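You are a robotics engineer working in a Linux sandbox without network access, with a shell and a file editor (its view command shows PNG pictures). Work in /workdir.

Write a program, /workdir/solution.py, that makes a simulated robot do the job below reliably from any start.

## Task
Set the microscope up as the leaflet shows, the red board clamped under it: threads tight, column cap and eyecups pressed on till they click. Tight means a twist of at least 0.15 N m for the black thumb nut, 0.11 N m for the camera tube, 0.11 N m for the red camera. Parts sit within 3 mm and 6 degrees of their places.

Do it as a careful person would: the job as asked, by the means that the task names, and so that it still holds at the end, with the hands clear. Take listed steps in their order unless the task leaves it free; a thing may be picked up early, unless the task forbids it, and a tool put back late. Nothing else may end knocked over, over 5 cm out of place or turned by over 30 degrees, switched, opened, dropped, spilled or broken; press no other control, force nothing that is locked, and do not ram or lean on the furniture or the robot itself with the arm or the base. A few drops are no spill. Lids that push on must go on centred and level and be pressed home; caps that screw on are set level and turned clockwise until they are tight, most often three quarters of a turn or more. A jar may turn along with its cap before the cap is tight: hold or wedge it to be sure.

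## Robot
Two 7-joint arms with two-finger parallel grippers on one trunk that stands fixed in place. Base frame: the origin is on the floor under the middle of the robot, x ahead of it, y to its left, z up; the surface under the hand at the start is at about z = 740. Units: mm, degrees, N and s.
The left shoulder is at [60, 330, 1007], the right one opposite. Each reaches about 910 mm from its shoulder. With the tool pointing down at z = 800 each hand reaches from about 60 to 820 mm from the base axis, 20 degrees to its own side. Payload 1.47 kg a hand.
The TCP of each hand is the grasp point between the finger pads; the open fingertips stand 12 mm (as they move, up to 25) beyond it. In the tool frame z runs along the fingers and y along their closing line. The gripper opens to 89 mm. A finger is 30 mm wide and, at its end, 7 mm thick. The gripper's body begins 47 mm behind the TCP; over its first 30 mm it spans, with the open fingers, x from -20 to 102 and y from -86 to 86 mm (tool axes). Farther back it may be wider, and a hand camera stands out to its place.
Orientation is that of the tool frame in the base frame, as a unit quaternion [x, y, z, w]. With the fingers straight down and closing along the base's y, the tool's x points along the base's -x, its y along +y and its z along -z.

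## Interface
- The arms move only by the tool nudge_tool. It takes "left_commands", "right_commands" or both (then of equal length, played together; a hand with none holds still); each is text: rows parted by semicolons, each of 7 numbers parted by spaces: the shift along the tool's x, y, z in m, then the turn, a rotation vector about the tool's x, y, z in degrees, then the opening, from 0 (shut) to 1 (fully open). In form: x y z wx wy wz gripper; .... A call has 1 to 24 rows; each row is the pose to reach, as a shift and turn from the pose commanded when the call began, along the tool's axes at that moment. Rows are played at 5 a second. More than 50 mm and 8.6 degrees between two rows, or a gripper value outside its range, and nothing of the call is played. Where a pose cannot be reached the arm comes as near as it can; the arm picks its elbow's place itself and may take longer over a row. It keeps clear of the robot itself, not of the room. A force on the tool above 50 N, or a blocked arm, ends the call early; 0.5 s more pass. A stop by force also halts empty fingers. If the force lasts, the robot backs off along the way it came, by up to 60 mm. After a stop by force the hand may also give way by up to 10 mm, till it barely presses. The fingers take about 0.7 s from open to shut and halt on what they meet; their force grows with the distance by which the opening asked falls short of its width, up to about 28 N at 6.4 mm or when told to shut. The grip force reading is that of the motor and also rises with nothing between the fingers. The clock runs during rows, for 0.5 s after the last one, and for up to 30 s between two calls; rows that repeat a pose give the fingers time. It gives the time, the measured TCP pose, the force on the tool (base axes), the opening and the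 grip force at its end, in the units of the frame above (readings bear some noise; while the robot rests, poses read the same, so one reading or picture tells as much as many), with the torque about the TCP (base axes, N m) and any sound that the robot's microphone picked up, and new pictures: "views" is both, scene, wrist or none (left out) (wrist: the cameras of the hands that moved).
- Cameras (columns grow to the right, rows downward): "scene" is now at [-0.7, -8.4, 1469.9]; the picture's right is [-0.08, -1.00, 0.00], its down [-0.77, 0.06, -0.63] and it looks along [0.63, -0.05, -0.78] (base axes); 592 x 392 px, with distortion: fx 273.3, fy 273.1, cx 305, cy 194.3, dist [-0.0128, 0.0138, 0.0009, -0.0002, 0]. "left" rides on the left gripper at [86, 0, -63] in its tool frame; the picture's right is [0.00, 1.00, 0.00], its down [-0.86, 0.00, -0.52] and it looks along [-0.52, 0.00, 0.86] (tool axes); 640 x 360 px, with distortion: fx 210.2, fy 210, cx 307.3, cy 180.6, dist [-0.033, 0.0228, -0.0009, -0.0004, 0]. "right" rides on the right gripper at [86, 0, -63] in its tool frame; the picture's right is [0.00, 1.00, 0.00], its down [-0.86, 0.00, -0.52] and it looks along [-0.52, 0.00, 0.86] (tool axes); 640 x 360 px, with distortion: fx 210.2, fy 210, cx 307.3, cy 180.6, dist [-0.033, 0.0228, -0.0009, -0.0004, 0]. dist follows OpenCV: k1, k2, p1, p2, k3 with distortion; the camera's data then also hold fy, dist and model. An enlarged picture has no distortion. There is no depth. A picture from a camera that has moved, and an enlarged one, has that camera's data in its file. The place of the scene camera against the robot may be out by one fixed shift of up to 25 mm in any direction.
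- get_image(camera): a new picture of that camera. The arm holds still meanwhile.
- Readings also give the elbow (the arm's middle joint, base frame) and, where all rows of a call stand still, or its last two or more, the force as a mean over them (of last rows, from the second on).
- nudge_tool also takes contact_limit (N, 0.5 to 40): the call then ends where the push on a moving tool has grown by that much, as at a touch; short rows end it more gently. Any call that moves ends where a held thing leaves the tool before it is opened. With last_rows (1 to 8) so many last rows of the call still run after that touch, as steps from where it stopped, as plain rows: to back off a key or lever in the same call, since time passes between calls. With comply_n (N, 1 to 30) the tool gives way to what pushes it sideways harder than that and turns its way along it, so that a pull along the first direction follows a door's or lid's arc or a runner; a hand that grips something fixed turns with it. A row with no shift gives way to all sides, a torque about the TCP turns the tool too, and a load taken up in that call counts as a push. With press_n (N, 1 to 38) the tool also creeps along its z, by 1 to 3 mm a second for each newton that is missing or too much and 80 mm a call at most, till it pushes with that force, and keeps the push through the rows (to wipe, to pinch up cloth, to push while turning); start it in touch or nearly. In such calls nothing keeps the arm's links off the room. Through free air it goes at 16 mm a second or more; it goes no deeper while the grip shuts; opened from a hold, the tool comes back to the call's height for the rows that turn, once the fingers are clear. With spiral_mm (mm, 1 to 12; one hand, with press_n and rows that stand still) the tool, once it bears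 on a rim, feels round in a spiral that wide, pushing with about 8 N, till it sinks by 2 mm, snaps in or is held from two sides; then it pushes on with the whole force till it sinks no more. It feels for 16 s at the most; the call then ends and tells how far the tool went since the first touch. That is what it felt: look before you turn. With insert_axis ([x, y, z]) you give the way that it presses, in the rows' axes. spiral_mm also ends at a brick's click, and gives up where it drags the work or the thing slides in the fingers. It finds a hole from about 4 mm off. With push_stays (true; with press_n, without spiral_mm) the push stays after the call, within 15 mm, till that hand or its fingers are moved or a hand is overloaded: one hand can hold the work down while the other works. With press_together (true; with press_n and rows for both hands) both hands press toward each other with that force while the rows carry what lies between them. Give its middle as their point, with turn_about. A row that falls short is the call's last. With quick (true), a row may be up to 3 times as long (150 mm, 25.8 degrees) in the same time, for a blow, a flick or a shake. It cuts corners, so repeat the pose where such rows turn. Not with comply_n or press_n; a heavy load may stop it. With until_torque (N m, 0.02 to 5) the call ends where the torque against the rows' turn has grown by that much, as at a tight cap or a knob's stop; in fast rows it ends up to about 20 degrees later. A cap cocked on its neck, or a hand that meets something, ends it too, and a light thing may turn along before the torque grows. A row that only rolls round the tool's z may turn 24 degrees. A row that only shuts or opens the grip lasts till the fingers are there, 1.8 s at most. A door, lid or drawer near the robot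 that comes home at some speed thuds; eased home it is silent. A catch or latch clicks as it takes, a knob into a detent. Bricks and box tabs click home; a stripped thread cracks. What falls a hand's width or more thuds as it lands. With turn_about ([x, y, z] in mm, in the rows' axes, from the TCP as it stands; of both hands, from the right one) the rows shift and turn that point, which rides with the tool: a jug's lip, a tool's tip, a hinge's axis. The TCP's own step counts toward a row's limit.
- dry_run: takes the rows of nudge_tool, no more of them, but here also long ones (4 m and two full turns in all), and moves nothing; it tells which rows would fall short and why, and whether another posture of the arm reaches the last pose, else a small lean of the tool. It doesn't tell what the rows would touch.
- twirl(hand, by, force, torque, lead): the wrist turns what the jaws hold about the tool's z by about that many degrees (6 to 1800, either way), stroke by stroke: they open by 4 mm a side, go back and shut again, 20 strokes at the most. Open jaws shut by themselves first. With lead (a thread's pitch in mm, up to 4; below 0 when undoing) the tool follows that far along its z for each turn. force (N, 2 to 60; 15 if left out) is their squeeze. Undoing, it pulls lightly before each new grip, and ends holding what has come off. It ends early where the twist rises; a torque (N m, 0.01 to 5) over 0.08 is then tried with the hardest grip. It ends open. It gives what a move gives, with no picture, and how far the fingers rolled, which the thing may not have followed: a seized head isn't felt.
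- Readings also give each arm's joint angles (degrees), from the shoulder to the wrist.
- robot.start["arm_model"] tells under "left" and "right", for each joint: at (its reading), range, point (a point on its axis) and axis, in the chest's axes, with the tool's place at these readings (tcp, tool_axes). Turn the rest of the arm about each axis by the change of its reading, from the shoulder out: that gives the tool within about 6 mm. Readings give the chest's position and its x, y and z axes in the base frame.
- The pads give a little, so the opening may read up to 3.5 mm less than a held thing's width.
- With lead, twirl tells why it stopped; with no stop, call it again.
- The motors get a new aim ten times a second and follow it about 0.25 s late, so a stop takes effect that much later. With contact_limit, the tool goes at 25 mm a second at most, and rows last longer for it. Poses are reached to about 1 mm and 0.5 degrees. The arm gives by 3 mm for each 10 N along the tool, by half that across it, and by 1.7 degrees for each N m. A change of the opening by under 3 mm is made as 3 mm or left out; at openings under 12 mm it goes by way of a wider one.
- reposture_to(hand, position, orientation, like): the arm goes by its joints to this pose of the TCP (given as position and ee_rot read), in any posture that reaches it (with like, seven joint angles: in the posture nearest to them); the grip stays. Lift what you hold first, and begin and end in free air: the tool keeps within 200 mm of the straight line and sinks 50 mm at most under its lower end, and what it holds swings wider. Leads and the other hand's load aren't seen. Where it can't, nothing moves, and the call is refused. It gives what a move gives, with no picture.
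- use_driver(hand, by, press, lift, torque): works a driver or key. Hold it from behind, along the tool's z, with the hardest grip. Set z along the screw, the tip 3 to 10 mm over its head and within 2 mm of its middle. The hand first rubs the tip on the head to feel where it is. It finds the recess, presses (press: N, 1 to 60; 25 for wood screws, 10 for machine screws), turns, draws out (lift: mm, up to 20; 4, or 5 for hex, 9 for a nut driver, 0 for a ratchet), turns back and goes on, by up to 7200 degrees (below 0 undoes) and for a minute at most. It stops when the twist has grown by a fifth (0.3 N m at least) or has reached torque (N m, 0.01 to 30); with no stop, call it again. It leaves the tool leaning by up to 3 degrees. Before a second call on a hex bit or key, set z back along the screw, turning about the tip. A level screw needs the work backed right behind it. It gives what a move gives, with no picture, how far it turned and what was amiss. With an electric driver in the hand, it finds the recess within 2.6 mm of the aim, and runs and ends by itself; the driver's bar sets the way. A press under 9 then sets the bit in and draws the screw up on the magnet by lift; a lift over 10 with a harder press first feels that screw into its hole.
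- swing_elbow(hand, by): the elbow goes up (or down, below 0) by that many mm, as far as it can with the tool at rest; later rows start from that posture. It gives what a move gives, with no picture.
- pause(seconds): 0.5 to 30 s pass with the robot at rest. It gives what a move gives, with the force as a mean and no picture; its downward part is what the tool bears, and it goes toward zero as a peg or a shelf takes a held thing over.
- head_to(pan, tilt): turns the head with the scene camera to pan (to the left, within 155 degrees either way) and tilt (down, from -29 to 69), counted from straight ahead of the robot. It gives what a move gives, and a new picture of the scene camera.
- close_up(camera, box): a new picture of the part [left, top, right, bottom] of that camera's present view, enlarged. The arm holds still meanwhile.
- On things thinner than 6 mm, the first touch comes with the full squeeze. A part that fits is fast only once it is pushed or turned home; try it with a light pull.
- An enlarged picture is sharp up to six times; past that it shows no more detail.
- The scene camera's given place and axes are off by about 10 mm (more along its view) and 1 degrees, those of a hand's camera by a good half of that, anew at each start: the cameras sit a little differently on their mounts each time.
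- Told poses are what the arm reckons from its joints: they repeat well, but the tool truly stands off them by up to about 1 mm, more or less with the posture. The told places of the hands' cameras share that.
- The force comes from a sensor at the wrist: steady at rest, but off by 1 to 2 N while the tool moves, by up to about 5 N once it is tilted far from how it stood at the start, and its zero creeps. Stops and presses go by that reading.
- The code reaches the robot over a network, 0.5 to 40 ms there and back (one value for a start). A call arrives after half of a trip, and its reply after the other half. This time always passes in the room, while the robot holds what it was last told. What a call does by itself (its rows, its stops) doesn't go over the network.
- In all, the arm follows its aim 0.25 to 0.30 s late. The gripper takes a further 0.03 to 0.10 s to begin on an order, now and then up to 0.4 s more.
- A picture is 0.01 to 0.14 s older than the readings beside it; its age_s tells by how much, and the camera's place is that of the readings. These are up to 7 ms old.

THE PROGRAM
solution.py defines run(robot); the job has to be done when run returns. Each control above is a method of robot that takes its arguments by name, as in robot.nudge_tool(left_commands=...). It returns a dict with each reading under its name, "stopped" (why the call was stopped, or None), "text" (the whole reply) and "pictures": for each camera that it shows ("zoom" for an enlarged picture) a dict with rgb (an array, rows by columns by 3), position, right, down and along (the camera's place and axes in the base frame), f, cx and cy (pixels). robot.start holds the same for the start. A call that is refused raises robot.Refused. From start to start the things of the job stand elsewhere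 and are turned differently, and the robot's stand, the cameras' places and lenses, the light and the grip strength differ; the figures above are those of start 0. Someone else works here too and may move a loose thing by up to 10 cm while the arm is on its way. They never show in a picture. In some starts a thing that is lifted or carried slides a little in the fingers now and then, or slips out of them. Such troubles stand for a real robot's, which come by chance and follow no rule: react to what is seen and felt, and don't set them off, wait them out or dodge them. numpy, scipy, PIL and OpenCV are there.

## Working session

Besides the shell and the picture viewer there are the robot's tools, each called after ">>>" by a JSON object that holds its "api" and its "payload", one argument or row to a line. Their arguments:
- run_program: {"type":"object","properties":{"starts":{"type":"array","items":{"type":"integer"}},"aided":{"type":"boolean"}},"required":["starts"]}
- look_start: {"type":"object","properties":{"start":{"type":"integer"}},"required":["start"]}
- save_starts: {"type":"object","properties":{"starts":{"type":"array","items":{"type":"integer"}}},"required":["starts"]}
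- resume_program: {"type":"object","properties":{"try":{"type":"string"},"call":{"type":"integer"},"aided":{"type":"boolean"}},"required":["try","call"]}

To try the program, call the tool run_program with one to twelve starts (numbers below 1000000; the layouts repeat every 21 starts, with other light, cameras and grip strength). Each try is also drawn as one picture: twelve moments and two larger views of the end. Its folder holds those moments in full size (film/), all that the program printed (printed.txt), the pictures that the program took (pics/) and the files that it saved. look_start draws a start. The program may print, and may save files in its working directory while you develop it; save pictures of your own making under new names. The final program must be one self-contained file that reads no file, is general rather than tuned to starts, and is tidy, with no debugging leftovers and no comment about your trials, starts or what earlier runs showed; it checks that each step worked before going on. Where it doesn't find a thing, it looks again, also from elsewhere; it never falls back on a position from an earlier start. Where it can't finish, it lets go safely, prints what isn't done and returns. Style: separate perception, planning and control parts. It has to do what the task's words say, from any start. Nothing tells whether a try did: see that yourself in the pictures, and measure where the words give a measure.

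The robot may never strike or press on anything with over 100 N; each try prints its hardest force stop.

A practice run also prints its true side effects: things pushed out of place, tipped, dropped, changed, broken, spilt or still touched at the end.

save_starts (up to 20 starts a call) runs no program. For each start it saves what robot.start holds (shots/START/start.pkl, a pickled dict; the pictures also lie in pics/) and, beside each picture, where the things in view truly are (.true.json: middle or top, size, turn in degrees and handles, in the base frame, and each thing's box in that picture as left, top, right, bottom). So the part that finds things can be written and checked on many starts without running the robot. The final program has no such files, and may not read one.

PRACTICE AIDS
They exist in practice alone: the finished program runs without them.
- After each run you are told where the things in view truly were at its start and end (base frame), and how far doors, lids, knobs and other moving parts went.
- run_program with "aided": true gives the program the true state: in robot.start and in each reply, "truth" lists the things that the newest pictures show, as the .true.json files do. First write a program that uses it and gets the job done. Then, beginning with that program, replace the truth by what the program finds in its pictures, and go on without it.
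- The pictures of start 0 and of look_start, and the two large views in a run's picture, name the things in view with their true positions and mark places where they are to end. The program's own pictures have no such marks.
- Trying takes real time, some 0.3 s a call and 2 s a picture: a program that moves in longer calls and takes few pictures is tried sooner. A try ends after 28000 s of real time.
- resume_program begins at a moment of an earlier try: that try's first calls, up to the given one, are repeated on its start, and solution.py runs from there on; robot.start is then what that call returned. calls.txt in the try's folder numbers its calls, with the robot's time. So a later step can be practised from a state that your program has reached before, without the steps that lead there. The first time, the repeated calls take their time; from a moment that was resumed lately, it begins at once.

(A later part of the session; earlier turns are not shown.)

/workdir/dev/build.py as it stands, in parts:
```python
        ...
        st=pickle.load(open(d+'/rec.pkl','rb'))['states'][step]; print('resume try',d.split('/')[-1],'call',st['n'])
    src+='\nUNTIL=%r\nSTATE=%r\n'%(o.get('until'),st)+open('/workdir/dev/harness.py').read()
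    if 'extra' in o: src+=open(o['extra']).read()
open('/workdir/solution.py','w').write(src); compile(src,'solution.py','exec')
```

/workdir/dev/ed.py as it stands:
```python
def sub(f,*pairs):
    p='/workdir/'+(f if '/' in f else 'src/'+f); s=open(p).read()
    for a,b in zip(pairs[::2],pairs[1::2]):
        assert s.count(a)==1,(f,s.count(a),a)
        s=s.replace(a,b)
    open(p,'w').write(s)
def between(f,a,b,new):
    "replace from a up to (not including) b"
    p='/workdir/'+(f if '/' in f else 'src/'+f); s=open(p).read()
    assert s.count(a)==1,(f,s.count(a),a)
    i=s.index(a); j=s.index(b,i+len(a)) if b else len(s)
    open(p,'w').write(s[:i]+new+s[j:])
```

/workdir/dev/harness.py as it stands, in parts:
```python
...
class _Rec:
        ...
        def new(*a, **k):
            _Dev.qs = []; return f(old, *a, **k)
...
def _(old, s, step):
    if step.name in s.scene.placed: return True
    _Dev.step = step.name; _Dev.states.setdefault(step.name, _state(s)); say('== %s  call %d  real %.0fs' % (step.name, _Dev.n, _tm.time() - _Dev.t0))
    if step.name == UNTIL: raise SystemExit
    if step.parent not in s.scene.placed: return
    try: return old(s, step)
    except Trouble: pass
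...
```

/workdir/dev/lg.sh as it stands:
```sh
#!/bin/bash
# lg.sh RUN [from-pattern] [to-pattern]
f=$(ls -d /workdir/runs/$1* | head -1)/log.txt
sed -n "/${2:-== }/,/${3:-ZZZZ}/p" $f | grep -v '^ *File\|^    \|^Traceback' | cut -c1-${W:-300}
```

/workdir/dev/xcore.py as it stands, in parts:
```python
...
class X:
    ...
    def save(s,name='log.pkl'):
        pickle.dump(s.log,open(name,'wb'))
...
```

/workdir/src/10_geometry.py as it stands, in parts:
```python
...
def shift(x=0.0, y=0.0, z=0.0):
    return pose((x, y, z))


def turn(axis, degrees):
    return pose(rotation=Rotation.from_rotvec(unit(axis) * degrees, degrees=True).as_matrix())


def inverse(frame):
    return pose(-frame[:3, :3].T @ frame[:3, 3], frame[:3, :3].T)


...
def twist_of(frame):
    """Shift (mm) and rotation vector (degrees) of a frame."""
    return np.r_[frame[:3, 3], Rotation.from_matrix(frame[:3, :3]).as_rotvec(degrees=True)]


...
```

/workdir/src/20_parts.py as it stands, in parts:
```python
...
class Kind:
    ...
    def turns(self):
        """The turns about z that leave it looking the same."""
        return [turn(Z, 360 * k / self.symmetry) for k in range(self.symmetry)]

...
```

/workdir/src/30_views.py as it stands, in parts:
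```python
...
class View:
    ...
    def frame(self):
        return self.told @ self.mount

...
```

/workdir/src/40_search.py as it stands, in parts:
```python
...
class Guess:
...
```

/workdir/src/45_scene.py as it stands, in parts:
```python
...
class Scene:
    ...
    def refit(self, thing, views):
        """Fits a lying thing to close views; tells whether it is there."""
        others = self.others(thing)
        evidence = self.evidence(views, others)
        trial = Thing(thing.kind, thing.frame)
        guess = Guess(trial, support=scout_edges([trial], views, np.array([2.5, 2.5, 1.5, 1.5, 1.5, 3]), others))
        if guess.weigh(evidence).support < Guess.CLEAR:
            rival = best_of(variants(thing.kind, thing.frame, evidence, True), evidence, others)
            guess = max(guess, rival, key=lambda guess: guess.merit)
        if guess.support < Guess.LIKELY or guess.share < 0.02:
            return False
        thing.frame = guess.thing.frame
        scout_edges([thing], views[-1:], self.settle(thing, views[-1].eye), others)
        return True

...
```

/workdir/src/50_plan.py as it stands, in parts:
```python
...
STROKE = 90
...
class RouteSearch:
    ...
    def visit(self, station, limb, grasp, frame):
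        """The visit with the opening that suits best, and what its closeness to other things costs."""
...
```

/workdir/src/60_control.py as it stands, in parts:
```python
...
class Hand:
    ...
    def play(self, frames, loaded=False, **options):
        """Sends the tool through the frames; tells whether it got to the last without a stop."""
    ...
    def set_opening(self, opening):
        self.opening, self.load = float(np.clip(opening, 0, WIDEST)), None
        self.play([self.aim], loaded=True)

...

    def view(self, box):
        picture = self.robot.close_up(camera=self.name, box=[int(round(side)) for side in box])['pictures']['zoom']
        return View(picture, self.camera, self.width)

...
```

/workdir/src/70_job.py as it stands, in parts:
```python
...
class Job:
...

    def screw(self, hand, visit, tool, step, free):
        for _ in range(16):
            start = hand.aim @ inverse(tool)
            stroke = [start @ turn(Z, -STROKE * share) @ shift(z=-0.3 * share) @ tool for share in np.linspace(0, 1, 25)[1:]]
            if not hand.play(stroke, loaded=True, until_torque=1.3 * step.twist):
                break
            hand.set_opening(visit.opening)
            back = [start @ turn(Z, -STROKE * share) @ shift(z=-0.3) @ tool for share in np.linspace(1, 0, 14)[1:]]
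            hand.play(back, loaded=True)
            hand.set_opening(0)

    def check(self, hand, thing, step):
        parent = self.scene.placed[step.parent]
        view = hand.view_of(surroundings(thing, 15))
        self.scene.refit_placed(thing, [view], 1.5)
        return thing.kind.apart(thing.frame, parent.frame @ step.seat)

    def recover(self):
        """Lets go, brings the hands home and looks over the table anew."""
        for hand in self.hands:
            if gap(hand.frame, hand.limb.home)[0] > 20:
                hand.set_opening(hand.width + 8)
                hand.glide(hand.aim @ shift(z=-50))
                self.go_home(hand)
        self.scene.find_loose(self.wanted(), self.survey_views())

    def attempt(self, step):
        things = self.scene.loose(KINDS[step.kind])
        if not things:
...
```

```bash
cd /workdir/dev; grep "until_torque" ../runs/016_start1/log.txt | cut -c1-200 | sed 's/{.*}//' | tail -16; grep -A60 "^turned" ../runs/016_start1/log.txt | grep -v "^   a" | cut -c1-150; grep "^   a" ../runs/016_start1/log.txt | tr '\n' ';' | sed 's/  */ /g'
```

```text
  #136 t286 nudge l5 p(601.9 4.0 818.2) F(-2.1 1.0 0.6) T(0.12 0.06 -0.01) w24.0 g28  
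  #138 t289 nudge l5 p(601.9 4.2 818.3) F(-2.5 1.0 0.5) T(0.12 0.09 -0.01) w23.6 g28  
  #140 t293 nudge l5 p(601.8 3.7 818.3) F(-2.2 1.0 0.5) T(0.11 0.03 0.01) w23.6 g28  
  #142 t297 nudge l5 p(602.0 3.9 818.3) F(0.2 0.4 0.4) T(0.08 0.00 0.00) w23.6 g28  
  #144 t301 nudge l5 p(601.9 3.9 817.8) F(-2.4 0.7 0.7) T(0.18 0.09 0.03) w23.6 g28  
  #146 t305 nudge l5 p(602.2 3.8 817.2) F(-1.8 1.0 0.0) T(0.11 0.06 -0.01) w23.6 g28  
  #148 t309 nudge l5 p(601.8 3.8 817.5) F(-0.8 0.5 0.8) T(0.11 0.03 -0.01) w23.6 g28  
  #150 t312 nudge l5 p(601.8 3.7 817.1) F(-0.6 0.9 0.1) T(-0.04 -0.04 0.00) w23.6 g27  
  #152 t316 nudge l5 p(602.0 3.6 816.8) F(-2.2 1.1 0.2) T(0.01 0.07 0.00) w23.6 g28  
  #154 t321 nudge l5 p(602.0 3.8 816.9) F(-2.8 0.4 0.4) T(0.08 0.12 0.02) w23.6 g28  
  #156 t325 nudge l5 p(602.4 3.8 816.4) F(-3.2 0.8 0.2) T(0.02 0.00 -0.02) w23.2 g28  
  #158 t331 nudge l13 p(601.6 3.9 816.9) F(-2.2 1.1 0.7) T(0.15 -0.02 0.04) w23.2 g28  
  #160 t337 nudge l13 p(601.5 3.8 816.8) F(-1.1 0.3 0.1) T(0.07 0.01 0.01) w23.2 g28  
  #162 t343 nudge l13 p(601.4 3.8 816.1) F(-3.6 0.4 0.3) T(0.02 0.08 0.03) w23.2 g28  
  #164 t349 nudge l13 p(601.6 4.3 816.4) F(-0.8 0.4 0.3) T(0.08 -0.05 0.03) w23.2 g28  
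  #166 t352 nudge l13 p(602.0 3.0 815.9) F(-2.1 0.7 0.6) T(-0.11 -0.14 -0.05) w23.2 g28  stopped in row 4 (left hand): the torque grew by the amount asked; the commanded pose is 
turned 24 [ 0.3  0.4  4.8 -0.3  0.2  6.9]
  #167 t353 nudge l1 p(602.0 3.1 816.0) F(-0.7 0.6 -0.1) T(-0.11 -0.11 -0.01) w31.6 g0  
  #168 t355 nudge l5 p(602.5 3.8 814.8) F(-0.6 0.7 -0.2) T(-0.12 -0.10 0.00) w31.6 g0  
  #169 t356 nudge l1 p(602.6 3.8 814.9) F(-0.3 0.6 0.0) T(-0.13 -0.07 -0.01) w23.6 g28  
  #170 t357 nudge l1 p(602.5 3.9 814.9) F(-0.8 0.8 0.1) T(-0.11 -0.08 0.06) w23.6 g29  
  #171 t357 nudge l1 p(602.5 3.9 814.9) F(-0.5 0.6 -0.1) T(-0.09 -0.08 0.07) w23.6 g29  
  #172 t358 nudge l1 p(602.5 3.9 814.9) F(-0.8 0.7 0.1) T(-0.14 -0.12 0.08) w23.6 g28  
  #173 t359 nudge l1 p(602.5 3.9 814.9) F(-0.6 0.5 -0.1) T(-0.13 -0.06 0.08) w23.6 g28  
  #174 t360 nudge l1 p(602.5 3.9 814.9) F(-1.0 0.2 -0.2) T(-0.11 -0.12 0.08) w23.6 g28  
  #175 t360 nudge l1 p(602.5 3.9 814.9) F(-0.9 0.3 -0.2) T(-0.10 -0.10 0.10) w23.6 g28  
  #176 t361 nudge l1 p(602.4 4.0 814.9) F(-1.1 1.0 0.2) T(-0.14 -0.14 0.09) w23.6 g28  
  #177 t362 nudge l1 p(602.3 3.9 814.8) F(-0.9 0.8 0.2) T(-0.12 -0.10 0.09) w23.6 g28  
  #178 t363 nudge l1 p(602.3 3.9 814.8) F(-0.7 1.1 -0.1) T(-0.15 -0.11 0.08) w23.6 g28  
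  #179 t364 nudge l1 p(602.3 3.8 814.8) F(-1.0 1.0 -0.1) T(-0.17 -0.15 0.09) w23.6 g28  
  #180 t364 nudge l1 p(602.3 3.9 814.8) F(-1.0 0.9 -0.1) T(-0.13 -0.14 0.10) w23.2 g28  
  #181 t365 nudge l1 p(602.3 3.9 814.8) F(-0.9 0.7 0.0) T(-0.10 -0.12 0.11) w23.2 g28  
  #182 t366 nudge l1 p(602.3 4.0 814.8) F(-1.1 1.0 0.0) T(-0.14 -0.14 0.11) w23.2 g28  
  #183 t366 nudge l1 p(602.3 4.0 814.8) F(-0.5 0.6 0.4) T(-0.12 -0.11 0.12) w23.2 g28  
  #184 t367 nudge l1 p(602.4 4.1 814.8) F(-0.9 0.7 -0.1) T(-0.08 -0.17 0.14) w23.2 g28  
  #185 t368 nudge l1 p(602.3 4.1 814.8) F(-1.7 2.8 0.7) T(-0.09 -0.17 0.17) w23.2 g27  
  #186 t369 nudge l1 p(602.2 3.4 814.8) F(-1.5 0.9 0.2) T(-0.10 -0.16 0.17) w23.2 g28  
  #187 t370 nudge l1 p(602.3 3.5 814.8) F(-1.0 1.1 0.1) T(-0.16 -0.14 0.18) w23.2 g28  
  #188 t370 nudge l1 p(602.3 3.5 814.8) F(-1.0 1.1 0.2) T(-0.13 -0.13 0.18) w23.6 g28  
  #189 t371 nudge l1 p(602.3 3.7 814.7) F(-0.3 0.4 0.2) T(-0.08 -0.10 0.21) w23.6 g28  
  #190 t372 nudge l1 p(602.3 3.7 814.7) F(-0.3 1.1 0.2) T(-0.20 -0.08 0.23) w24.0 g28  
  #191 t373 nudge l1 p(602.7 4.0 814.7) F(-0.5 0.9 -0.1) T(-0.14 -0.19 0.20) w24.0 g28  
  #192 t374 nudge l1 p(602.5 3.8 814.7) F(-1.3 0.9 0.2) T(-0.12 -0.19 0.19) w24.0 g28  
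  #193 t374 nudge l1 p(602.6 3.9 814.6) F(-1.2 2.1 0.5) T(-0.09 -0.06 0.20) w24.0 g28  
  #194 t375 nudge l1 p(602.4 3.8 814.6) F(-0.9 0.8 0.3) T(-0.13 -0.13 0.12) w23.6 g28  
  #195 t376 nudge l1 p(602.4 3.8 814.6) F(-0.7 0.5 0.1) T(-0.07 -0.18 0.22) w23.2 g28  
  #196 t377 nudge l1 p(602.5 3.8 814.6) F(-0.6 0.6 0.0) T(-0.12 -0.14 0.22) w23.6 g28  
  #197 t378 nudge l1 p(602.5 3.8 814.6) F(-0.9 0.6 0.0) T(-0.10 -0.14 0.00) w30.4 g0  
  #198 t379 nudge l2 p(602.3 4.7 874.6) F(-1.1 0.7 -0.4) T(-0.13 -0.17 -0.01) w30.4 g0  
 a 2 got 1.7 0.06; a 4 got 3.8 0.07; a 6 got 5.5 0.08; a 8 got 7.7 0.08; a 10 got 9.9 0.08; a 12 got 11.6 0.1; a 14 got 13.7 0.09; a 16 got 15.9 0.09; a 18 got 17.8 0.08; a 20 got 19.8 0.09; a 22 got 21.9 0.1; a 24 got 23.7 0.11; a 26 got 25.7 0.11; a 28 got 27.5 0.12; a 30 got 29.5 0.14; a 35 got 34.6 0.17; a 40 got 39.4 0.17; a 45 got 44.6 0.18; a 50 got 49.5 0.18; a 55 got 54.6 0.21; a 60 got 59.7 0.23; a 65 got 64.3 0.2; a 70 got 69.5 0.19; a 75 got 74.6 0.2; a 80 got 79.7 0.12; a 85 got 84.6 0.22; a 90 got 89.4 0.22;
```

```bash
cd /workdir/dev; export OMP_NUM_THREADS=1 OPENBLAS_NUM_THREADS=1; grep "#166" ../runs/016_start1/log.txt | cut -c100-400; W=220 ./lg.sh 014_start0 "== left nut" "TROUBLE"; W=200 ./lg.sh 014_start0 "== holder" "== left nut" | grep "==\|check\|lower\|plan \|TROUBLE\|spiral";  W=200 ./lg.sh 014_start0 "== sleeve" "== arm" | grep -v "refit" | tail -22; python3 sh.py 014_start1 53 g1.6; cp /tmp/m.png /tmp/a.png; python3 sh.py 014_start0 39 40 g1.6; python3 -c "
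from PIL import Image
a,b=Image.open('/tmp/a.png'),Image.open('/tmp/m.png'); c=Image.new('RGB',(a.width+b.width,a.height)); c.paste(a,(0,0)); c.paste(b,(a.width,0)); c.save('/tmp/m.png')"
```

```text
que': 0.08} stopped in row 4 (left hand): the torque grew by the amount asked; the commanded pose is now the measured one
== left nut  call 113  real 221s
 plan 3.4s right w24 g34/2.0 (814,-65,740 l34 r127 o31)>(601,-45,784 l34 r120 o31)
  #114 t207 nudge r16 p(776.1 -143.8 889.3) F(0.0 0.2 0.6) T(-0.08 0.02 0.01) w88.8 g0  
 refit nut True (815.3 -65.4 747.7) tilt 8.1 d (1.0 0.6 1.2) a8.1 q(0.44 0.54 0.54 0.37 0.40 0.36 0.32 0.31 0.51) shot 39
  #116 t209 nudge r3 p(791.2 -113.0 817.8) F(0.0 0.2 0.7) T(-0.09 0.03 0.01) w38.0 g0  
 refit nut True (815.3 -66.3 746.5) tilt 0.0 d (-0.0 -0.9 -1.2) a8.1 q(0.42 0.42 0.44 0.34 0.45 0.46 0.34 0.35 0.56) shot 40
  #118 t211 nudge r2 p(805.1 -87.2 795.2) F(-0.1 0.0 0.7) T(-0.07 0.00 0.01) w38.0 g0  
  #119 t214 nudge r10 p(812.0 -70.2 770.3) F(0.1 0.1 0.8) T(-0.08 0.03 0.02) w38.0 g0 {'contact_limit': 6} 
  #120 t215 nudge r1 p(812.0 -70.3 770.4) F(0.0 0.3 0.8) T(-0.10 0.02 0.00) w0.0 g22  
 !! TROUBLE the fingers did not get hold of it
== holder  call 36  real 82s
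 plan 0.5s right w52 g0/0.4 (655,-307,740 l0 r93 o66)>(601,-90,759 l0 r113 o59)
 lower left 0.2
 check felt (0.0 0.3 0.3 0.1 -0.0 0.1) seen (-0.4 0.5 0.1 0.2 0.2 0.2) q(0.65) shot 17
== board  call 55  real 127s
 plan 0.1s right w34 g0/0.0 (552,-295,753 l0 r94 o48)>(602,-89,777 l0 r113 o41)
 lower left 1.7
 check felt (-0.2 -0.3 2.4 0.0 -0.1 -0.2) seen (0.1 0.6 2.4 0.0 -0.1 0.4) q(0.86) shot 24
== left clamp  call 74  real 152s
 plan 0.3s right w34 g0/0.0 (552,-375,753 l5 r173 o48)>(601,-45,780 l0 r27 o41)
 lower left -2.9
 check felt (-0.1 0.4 -1.8 0.2 -0.0 -0.1) seen (1.4 -0.1 -0.7 -0.0 -1.3 0.1) q(0.86) shot 31
== right clamp  call 94  real 185s
 plan 0.6s right w16 g7/0.3 (551,-443,753 l7 r80 o30)>(602,-133,779 l7 r112 o23)
 lower left -0.6
 check felt (-0.3 0.2 -0.6 0.1 -0.1 0.1) seen (-0.8 -0.6 0.2 -0.1 0.1 -0.0) q(0.78) shot 38
== left nut  call 113  real 221s
  #300 t465 nudge r10 p(453.5 261.7 846.9) F(0.3 0.0 0.4) T(-0.05 0.06 0.00) w52.1 g0 {'contact_limit': 6} 
  #301 t466 nudge r1 p(454.1 261.4 849.4) F(1.0 -0.5 4.0) T(-0.09 -0.05 0.04) w42.8 g27  
  #302 t468 nudge r4 p(454.0 260.7 886.4) F(0.3 0.0 -0.8) T(-0.03 0.05 0.01) w39.9 g27  
  #303 t473 nudge r21 p(685.4 -90.0 1085.4) F(0.6 -0.1 -1.2) T(0.00 0.05 0.01) w38.4 g23  
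 held True (3.3 0.0 0.3 -0.1 -3.2 -0.0) q(0.23 0.20 0.16) shot 116
 stand True base (603.5 -89.1 740.0 0.0 0.0 -0.0) q(0.62) shot 118
  #306 t475 nudge r2 p(685.4 -89.2 1068.0) F(0.6 0.4 -0.6) T(-0.07 0.09 -0.02) w38.4 g23  
  #307 t481 nudge r20 p(684.8 -90.0 964.2) F(1.5 -1.5 -1.6) T(0.00 -0.03 -0.03) w38.0 g23 {'contact_limit': 5} stopped in row 11 (right hand): TOUCH
 lower left 87.9
  #308 t494 nudge r3 p(685.2 -90.3 885.2) F(-0.4 -2.9 -0.5) T(-0.03 0.05 -0.07) w38.0 g22 {'press_n': 10, 'spiral_mm': 4} 
  #309 t494 nudge r1 p(685.2 -90.3 885.2) F(-0.2 -3.0 -0.4) T(-0.02 0.07 -0.06) w38.0 g23  
  #310 t495 nudge r1 p(685.2 -90.1 883.6) F(-1.4 -2.9 2.2) T(-0.06 0.06 -0.09) w38.0 g22  
  #311 t496 nudge r6 p(685.2 -90.1 883.6) F(0.1 -1.6 0.3) T(0.04 -0.04 -0.07) w38.0 g23 {'contact_limit': 5} stopped in row 2 (right hand): TOUCH
 lower left 7.3
  #312 t497 nudge r1 p(685.2 -90.1 883.6) F(0.3 -1.0 0.3) T(-0.01 0.04 -0.04) w38.0 g23  
  #313 t498 nudge r1 p(685.2 -90.1 883.6) F(0.4 -0.2 0.0) T(0.00 0.05 0.01) w45.6 g0  
  #314 t499 nudge r4 p(653.4 -90.0 935.0) F(0.5 -0.1 -0.1) T(-0.01 0.04 0.01) w45.6 g0  
 placed sleeve False (-0.0 0.0 -0.0 -0.0 -0.0 -0.0) q(0.00) shot 119
 check felt (-0.4 -1.2 7.3 -0.1 0.1 -0.0) seen (-0.4 -1.2 7.3 -0.1 0.1 -0.0) q(0.00) shot 119
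  #316 t505 nudge r22 p(299.9 -479.2 1061.9) F(0.1 0.1 -0.2) T(-0.02 0.02 0.01) w45.1 g0  
  #317 t509 repos r1 p(299.7 -479.2 1061.8) F(0.2 -0.2 -0.2) T(0.01 0.02 0.00) w45.6 g0  
== arm  call 317  real 504s
```

View /tmp/m.png

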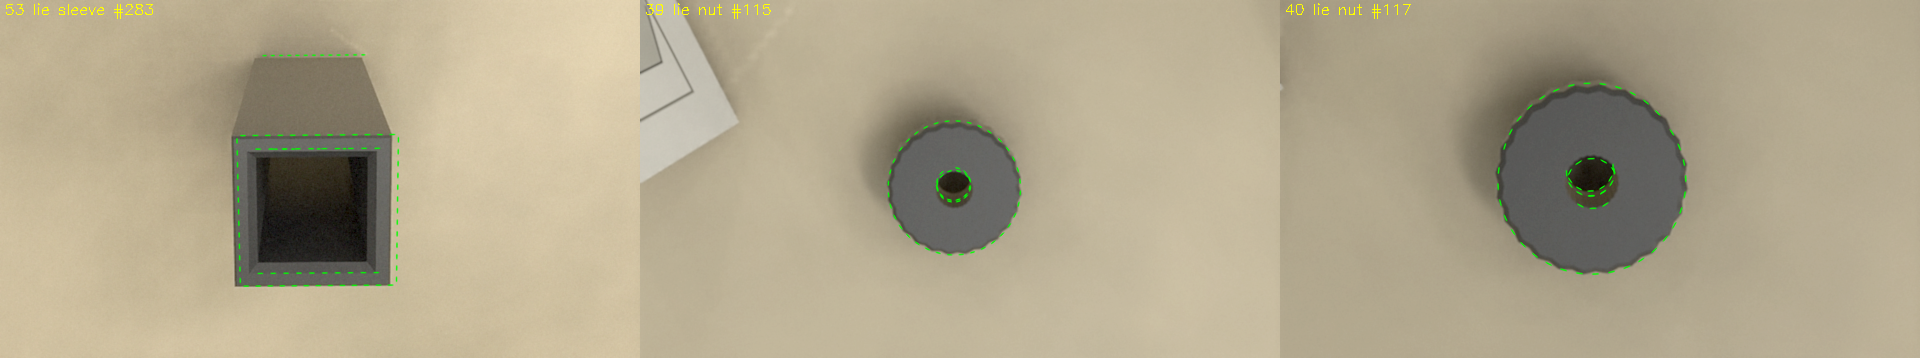

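```bash
cd /workdir/dev; export OMP_NUM_THREADS=1 OPENBLAS_NUM_THREADS=1; W=200 ./lg.sh 014_start0 "== sleeve" "#300" | cut -c1-160; python3 - <<'E'
from ed import *
between('70_job.py',"    def screw(self","    def check(self",'''    def screw(self, hand, visit, tool, step, free):
        """Runs the thing down its thread stroke by stroke, and tightens it in small turns."""
        start = hand.aim @ inverse(tool)

        def arc(first, last):
            angles = np.linspace(first, last, int(abs(last - first) / 8.2) + 2)[1:]
            return [start @ turn(Z, -angle) @ tool for angle in angles]

        idle, strained = hand.moment_about(start), 0
        for _ in range(40):
            angle, twist = 0, 0
            while angle < STROKE - 1:
                if twist > 0.04:
                    hand.play(arc(angle, min(angle + 5, STROKE)), loaded=True)
                else:
                    hand.play(arc(angle, STROKE), loaded=True, until_torque=0.07)
                angle = max(angle + 1, -twist_of(inverse(start) @ hand.aim @ inverse(tool))[5])
                twist = hand.moment_about(start) - idle
                strained += twist > 1.15 * step.twist
                if twist > 1.5 * step.twist or strained > 6:
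                    return
            hand.set_opening(visit.opening)
            start = start @ shift(z=-STROKE / 360)
            hand.play(arc(STROKE, 0), loaded=True)
            idle = hand.moment_about(start)
            hand.set_opening(0)

''')
sub('60_control.py',"    def view(self, box):",'''    def moment_about(self, frame):
        """The torque (N m) on the tool about the frame's z."""
        return (self.torque + np.cross(self.frame[:3, 3] - frame[:3, 3], self.force) / 1000) @ frame[:3, 2]

    def view(self, box):''')
sub('45_scene.py',"guess.support < Guess.LIKELY or guess.share < 0.02:","guess.support < (Guess.LIKELY if guess.share > 0.02 else Guess.CLEAR):")
sub('dev/build.py',"""src+='\\nUNTIL=%r\\nSTATE=%r\\n'%(o.get('until'),st)""","""src+='\\nUNTIL=%r\\nSTATE=%r\\nSKIP=%r\\n'%(o.get('until'),st,o.get('skip','').split(','))""")
sub('dev/harness.py',"    if step.parent not in s.scene.placed: return\n","    if step.parent not in s.scene.placed or step.kind in globals().get('SKIP', ()): return\n")
E
python3 build.py dev skip=holder
```

```text
== sleeve  call 292  real 435s
 plan 0.6s right w38 g27/2.2 (465,260,740 l27 r136 o52)>(699,-89,770 l27 r205 o45)
  #293 t452 nudge r18 p(468.3 181.4 970.4) F(0.1 0.1 0.4) T(-0.06 -0.01 0.00) w88.8 g0  
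 refit sleeve True (464.5 272.4 797.9) tilt 12.7 d (-0.5 12.4 2.9) a12.8 q(0.47 0.24 0.37 0.34 0.50 0.47 0.21 0.38 0.37) shot 113
 plan 0.8s right w38 g27/2.2 (463,284,744 l30 r242 o52)>(699,-89,770 l27 r205 o45)
  #295 t459 nudge r18 p(388.6 231.0 966.7) F(0.3 -0.1 0.3) T(-0.01 0.04 0.02) w88.8 g0  
 refit sleeve True (469.9 274.6 799.7) tilt 17.0 d (5.4 2.2 1.8) a6.8 q(0.27 0.23 0.26 0.27 0.29 0.23 0.32 0.24 0.33) shot 114
  #297 t460 nudge r3 p(417.8 243.6 897.8) F(0.3 0.1 -0.1) T(-0.04 0.01 0.01) w52.1 g0  
 refit sleeve True (470.7 275.1 799.7) tilt 16.1 d (0.7 0.5 -0.0) a1.0 q(0.23 0.20 0.20 0.19 0.16 0.20 0.21 0.17 0.25) shot 115
  #299 t462 nudge r2 p(437.2 254.5 870.1) F(0.5 0.5 0.2) T(-0.08 0.06 -0.04) w52.1 g0  
  #300 t465 nudge r10 p(453.5 261.7 846.9) F(0.3 0.0 0.4) T(-0.05 0.06 0.00) w52.1 g0 {'contact_limit': 6} 
```

>>> {"api": "run_program", "payload": {
  "starts": [0,1,8,9]
}}

```text
start 0: the program ran to its end; ended at 1181 s after 610 calls; force stops 1, the hardest at 50 N; side effects: ms cup1 on the floor; picture: runs/017_start0/film.png
truly, at the start (base frame, mm): blue board holder middle [656.0, -306.0, 757.0], turned -91.0 degrees; red logic board middle [552.0, -295.0, 755.0], turned -90.0 degrees; toe clamp middle [552.0, -375.0, 757.0], turned -90.0 degrees; toe clamp middle [552.0, -442.0, 757.0], turned -90.0 degrees; height sleeve middle [465.0, 262.0, 795.0], turned 3.0 degrees; focus arm middle [771.0, 369.0, 774.0], turned 81.0 degrees; zoom body middle [820.0, 143.0, 794.0], turned -128.0 degrees; binocular head middle [458.0, 147.0, 785.0], turned 8.0 degrees; eyepiece middle [463.0, 372.0, 764.0], turned 115.0 degrees; eyepiece middle [453.0, -24.0, 764.0], turned 3.0 degrees; spot lamp middle [700.0, -414.0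, 787.0], turned -12.0 degrees; spot lamp middle [781.0, -247.0, 787.0], turned -15.0 degrees; black thumb nut middle [814.0, -65.0, 746.0], turned -76.0 degrees; black thumb nut middle [498.0, -590.0, 746.0], turned 148.0 degrees; column cap middle [426.0, -233.0, 748.0], turned -29.0 degrees; rubber eyecup middle [578.0, -616.0, 747.0], turned 32.0 degrees
truly, at the end (base frame, mm): blue board holder middle [656.0, -306.0, 757.0], turned -91.0 degrees; red logic board middle [552.0, -295.0, 755.0], turned -90.0 degrees; toe clamp middle [552.0, -375.0, 757.0], turned -90.0 degrees; toe clamp middle [552.0, -442.0, 757.0], turned -90.0 degrees; height sleeve middle [701.0, -90.0, 825.0], turned -91.0 degrees; focus arm middle [647.0, -88.0, 909.0], turned -91.0 degrees; zoom body middle [611.0, -87.0, 915.0], turned -92.0 degrees; binocular head middle [590.0, -86.0, 993.0], turned -93.0 degrees; eyepiece middle [551.0, -54.0, 1033.0], turned 160.0 degrees; eyepiece middle [549.0, -116.0, 1033.0], turned -7.0 degrees; spot lamp middle [700.0, -414.0, 787.0], turned -12.0 degrees; spot lamp middle [606.0, -4.0, 807.0], turned -90.0 degrees; black thumb nut middle [498.0, -590.0, 746.0], turned 148.0 degrees; column cap middle [701.0, -89.0, 953.0], turned -180.0 degrees; rubber eyecup middle [578.0, -616.0, 747.0], turned 32.0 degrees; rubber eyecup middle [366.0, -476.0, 7.0], turned 94.0 degrees
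! 162 left eyepiece the fingers did not get hold of it
! 239 left eyecup the fingers did not get hold of it
! 271 left eyecup no hand can take it
! 299 left eyecup no hand can take it
! 327 left eyecup left eyecup
! 327 right eyecup no hand can take it
! 355 right eyecup no hand can take it
! 383 right eyecup no hand can take it
! 411 right eyecup right eyecup
! 603 left lamp the arm did not get there
! 606 left lamp the arm did not get there
! 607 right lamp the arm did not get there
! 610 right lamp the arm did not get there
calls 610 placed 10 real 1699s

start 1: the program ran to its end; ended at 1314 s after 667 calls; force stops 1, the hardest at 50 N; side effects: ms eyepiece1 on the floor; ms cup0 on the floor; ms cup1 on the floor; ms tube on the floor; ms eyepiece0 was dropped, not set down; ms tube was dropped, not set down; picture: runs/017_start1/film.png
truly, at the start (base frame, mm): blue board holder middle [643.0, -396.0, 757.0], turned 98.0 degrees; red logic board middle [542.0, -252.0, 755.0], turned -91.0 degrees; toe clamp middle [541.0, -332.0, 757.0], turned -91.0 degrees; toe clamp middle [540.0, -399.0, 757.0], turned -91.0 degrees; height sleeve middle [895.0, 180.0, 795.0], turned 159.0 degrees; focus arm middle [706.0, 392.0, 777.0], turned 71.0 degrees; zoom body middle [694.0, 234.0, 794.0], turned 2.0 degrees; binocular head middle [472.0, 65.0, 785.0], turned 0.0 degrees; eyepiece middle [479.0, 453.0, 764.0], turned 7.0 degrees; eyepiece middle [649.0, 147.0, 764.0], turned -34.0 degrees; spot lamp middle [683.0, -535.0, 787.0], turned 14.0 degrees; spot lamp middle [725.0, -294.0, 787.0], turned -32.0 degrees; black thumb nut middle [453.0, -28.0, 746.0], turned -55.0 degrees; black thumb nut middle [631.0, -208.0, 746.0],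 turned 43.0 degrees; column cap middle [501.0, -113.0, 748.0], turned -153.0 degrees; rubber eyecup middle [467.0, -255.0, 753.0], turned 91.0 degrees
truly, at the end (base frame, mm): blue board holder middle [649.0, -399.0, 757.0], turned 96.0 degrees; red logic board middle [513.0, -260.0, 752.0], turned -87.0 degrees; toe clamp middle [541.0, -332.0, 757.0], turned -91.0 degrees; toe clamp middle [540.0, -399.0, 757.0], turned -91.0 degrees; height sleeve middle [765.0, -42.0, 795.0], turned 177.0 degrees; focus arm middle [645.0, -38.0, 800.0], turned -91.0 degrees; zoom body middle [605.0, -31.0, 814.0], turned -17.0 degrees; binocular head middle [776.0, -363.0, 776.0], turned 68.0 degrees; eyepiece middle [604.0, 13.0, 775.0], turned 80.0 degrees; eyepiece middle [225.0, -281.0, 15.0], turned -112.0 degrees; spot lamp middle [602.0, -123.0, 807.0], turned 90.0 degrees; spot lamp middle [602.0, 44.0, 807.0], turned -91.0 degrees; black thumb nut middle [453.0, -28.0, 746.0], turned -55.0 degrees; black thumb nut middle [631.0, -208.0, 746.0], turned 43.0 degrees; column cap middle [699.0, -39.0, 953.0], turned 180.0 degrees; rubber eyecup middle [85.0, -503.0, 17.0], turned 167.0 degrees
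! 189 left eyecup the fingers did not get hold of it
! 223 left eyecup it is not where it was
! 262 left eyecup the fingers did not get hold of it
! 294 left eyecup left eyecup
! 294 right eyecup it is not found
! 324 right eyecup it is not where it was
! 356 right eyecup it is not found
! 384 right eyecup right eyecup
! 415 tube the microscope is not where it was
! 477 tube the microscope is not where it was
! 514 tube it is not where it was
! 546 tube tube
! 552 left lamp the fingers met something
! 590 left lamp the fingers met something
calls 667 placed 9 real 1503s

start 8: the program ran to its end; ended at 1325 s after 698 calls; force stops 0; side effects: ms nut0 on the floor; ms head on the floor; ms eyepiece0 on the floor; ms cup0 on the floor; ms cup1 on the floor; ms tube on the floor; picture: runs/017_start8/film.png
truly, at the start (base frame, mm): blue board holder middle [682.0, -283.0, 757.0], turned 106.0 degrees; red logic board middle [563.0, -238.0, 755.0], turned -93.0 degrees; toe clamp middle [559.0, -318.0, 757.0], turned -93.0 degrees; toe clamp middle [556.0, -385.0, 757.0], turned -93.0 degrees; height sleeve middle [646.0, 176.0, 795.0], turned -30.0 degrees; focus arm middle [552.0, 363.0, 776.0], turned 85.0 degrees; zoom body middle [879.0, 27.0, 794.0], turned -51.0 degrees; binocular head middle [819.0, 166.0, 785.0], turned 118.0 degrees; eyepiece middle [492.0, 57.0, 764.0], turned -37.0 degrees; eyepiece middle [447.0, 279.0, 764.0], turned 157.0 degrees; spot lamp middle [783.0, -326.0, 787.0], turned 37.0 degrees; spot lamp middle [793.0, -232.0, 787.0], turned 18.0 degrees; black thumb nut middle [498.0, 0.0, 746.0], turned 97.0 degrees; black thumb nut middle [489.0, -402.0, 752.0], turned -105.0 degrees; column cap middle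 [766.0, -430.0, 748.0], turned 0.0 degrees; rubber eyecup middle [434.0, -140.0, 747.0], turned -4.0 degrees
truly, at the end (base frame, mm): blue board holder middle [682.0, -283.0, 757.0], turned 106.0 degrees; red logic board middle [563.0, -238.0, 755.0], turned -93.0 degrees; toe clamp middle [559.0, -318.0, 757.0], turned -93.0 degrees; toe clamp middle [556.0, -385.0, 757.0], turned -93.0 degrees; height sleeve middle [646.0, 176.0, 795.0], turned -30.0 degrees; focus arm middle [645.0, -40.0, 800.0], turned -90.0 degrees; zoom body middle [609.0, -38.0, 814.0], turned -75.0 degrees; binocular head middle [319.0, -540.0, 36.0], turned 29.0 degrees; eyepiece middle [349.0, 87.0, 15.0], turned -21.0 degrees; eyepiece middle [476.0, -20.0, 764.0], turned -22.0 degrees; spot lamp middle [602.0, -124.0, 807.0], turned 90.0 degrees; spot lamp middle [602.0, 44.0, 807.0], turned -90.0 degrees; black thumb nut middle [1053.0, 517.0, 6.0], turned -114.0 degrees; black thumb nut middle [489.0, -402.0, 752.0], turned -105.0 degrees; column cap middle [699.0, -40.0, 953.0], turned 0.0 degrees; rubber eyecup middle [884.0, -397.0, 17.0], turned -78.0 degrees
! 50 sleeve no grasp holds up to a close look
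! 96 sleeve no grasp holds up to a close look
! 142 sleeve no grasp holds up to a close look
! 174 sleeve sleeve
! 304 right eyepiece it slipped out of the fingers
! 339 right eyepiece no hand can take it
! 371 right eyepiece no hand can take it
! 399 right eyepiece right eyepiece
! 406 left eyecup the fingers did not get hold of it
! 445 left eyecup the fingers did not get hold of it
! 477 left eyecup it is not found
! 505 left eyecup left eyecup
! 530 tube it slipped out of the fingers
! 566 tube the arm did not get there
! 609 tube the microscope is not where it was
! 641 tube tube
calls 698 placed 7 real 1339s

start 9: the program ran to its end; ended at 1006 s after 476 calls; force stops 0; side effects: ms cup0 on the floor; ms cup1 on the floor; ms tube is still touched; picture: runs/017_start9/film.png
truly, at the start (base frame, mm): blue board holder middle [674.0, -164.0, 757.0], turned -96.0 degrees; red logic board middle [568.0, -135.0, 755.0], turned -93.0 degrees; toe clamp middle [564.0, -215.0, 757.0], turned -93.0 degrees; toe clamp middle [560.0, -282.0, 757.0], turned -93.0 degrees; height sleeve middle [482.0, 142.0, 795.0], turned 39.0 degrees; focus arm middle [750.0, 493.0, 777.0], turned -74.0 degrees; zoom body middle [873.0, 117.0, 794.0], turned -62.0 degrees; binocular head middle [766.0, 269.0, 785.0], turned 145.0 degrees; eyepiece middle [638.0, 314.0, 764.0], turned -17.0 degrees; eyepiece middle [505.0, 428.0, 764.0], turned -155.0 degrees; spot lamp middle [825.0, -56.0, 787.0], turned -114.0 degrees; spot lamp middle [759.0, -120.0, 787.0], turned -138.0 degrees; black thumb nut middle [669.0, -316.0, 746.0], turned 92.0 degrees; black thumb nut middle [714.0, -281.0, 746.0], turned -86.0 degrees; column cap middle [449.0, -109.0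, 752.0], turned 143.0 degrees; rubber eyecup middle [513.0, -440.0, 747.0], turned -84.0 degrees
truly, at the end (base frame, mm): blue board holder middle [674.0, -164.0, 757.0], turned -96.0 degrees; red logic board middle [568.0, -135.0, 755.0], turned -93.0 degrees; toe clamp middle [564.0, -215.0, 757.0], turned -93.0 degrees; toe clamp middle [560.0, -282.0, 757.0], turned -93.0 degrees; height sleeve middle [699.0, 61.0, 825.0], turned -90.0 degrees; focus arm middle [645.0, 60.0, 909.0], turned -90.0 degrees; zoom body middle [609.0, 60.0, 915.0], turned -89.0 degrees; binocular head middle [588.0, 59.0, 993.0], turned -88.0 degrees; eyepiece middle [550.0, 26.0, 1033.0], turned -7.0 degrees; eyepiece middle [547.0, 88.0, 1033.0], turned -47.0 degrees; spot lamp middle [825.0, -56.0, 787.0], turned -114.0 degrees; spot lamp middle [759.0, -120.0, 787.0], turned -138.0 degrees; black thumb nut middle [669.0, -316.0, 746.0], turned 92.0 degrees; black thumb nut middle [714.0, -281.0, 746.0], turned -86.0 degrees; column cap middle [699.0, 60.0, 953.0], turned -90.0 degrees; rubber eyecup middle [335.0, -115.0, 17.0], turned -158.0 degrees
! 227 left eyecup the fingers did not get hold of it
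! 259 left eyecup no hand can take it
! 294 left eyecup the fingers did not get hold of it
! 326 left eyecup left eyecup
! 326 right eyecup no hand can take it
! 354 right eyecup no hand can take it
! 382 right eyecup it is not found
! 410 right eyecup right eyecup
^
Refused: row 1 steps farther than a row can; nothing moved

calls 476 placed 7 real 1523s
```

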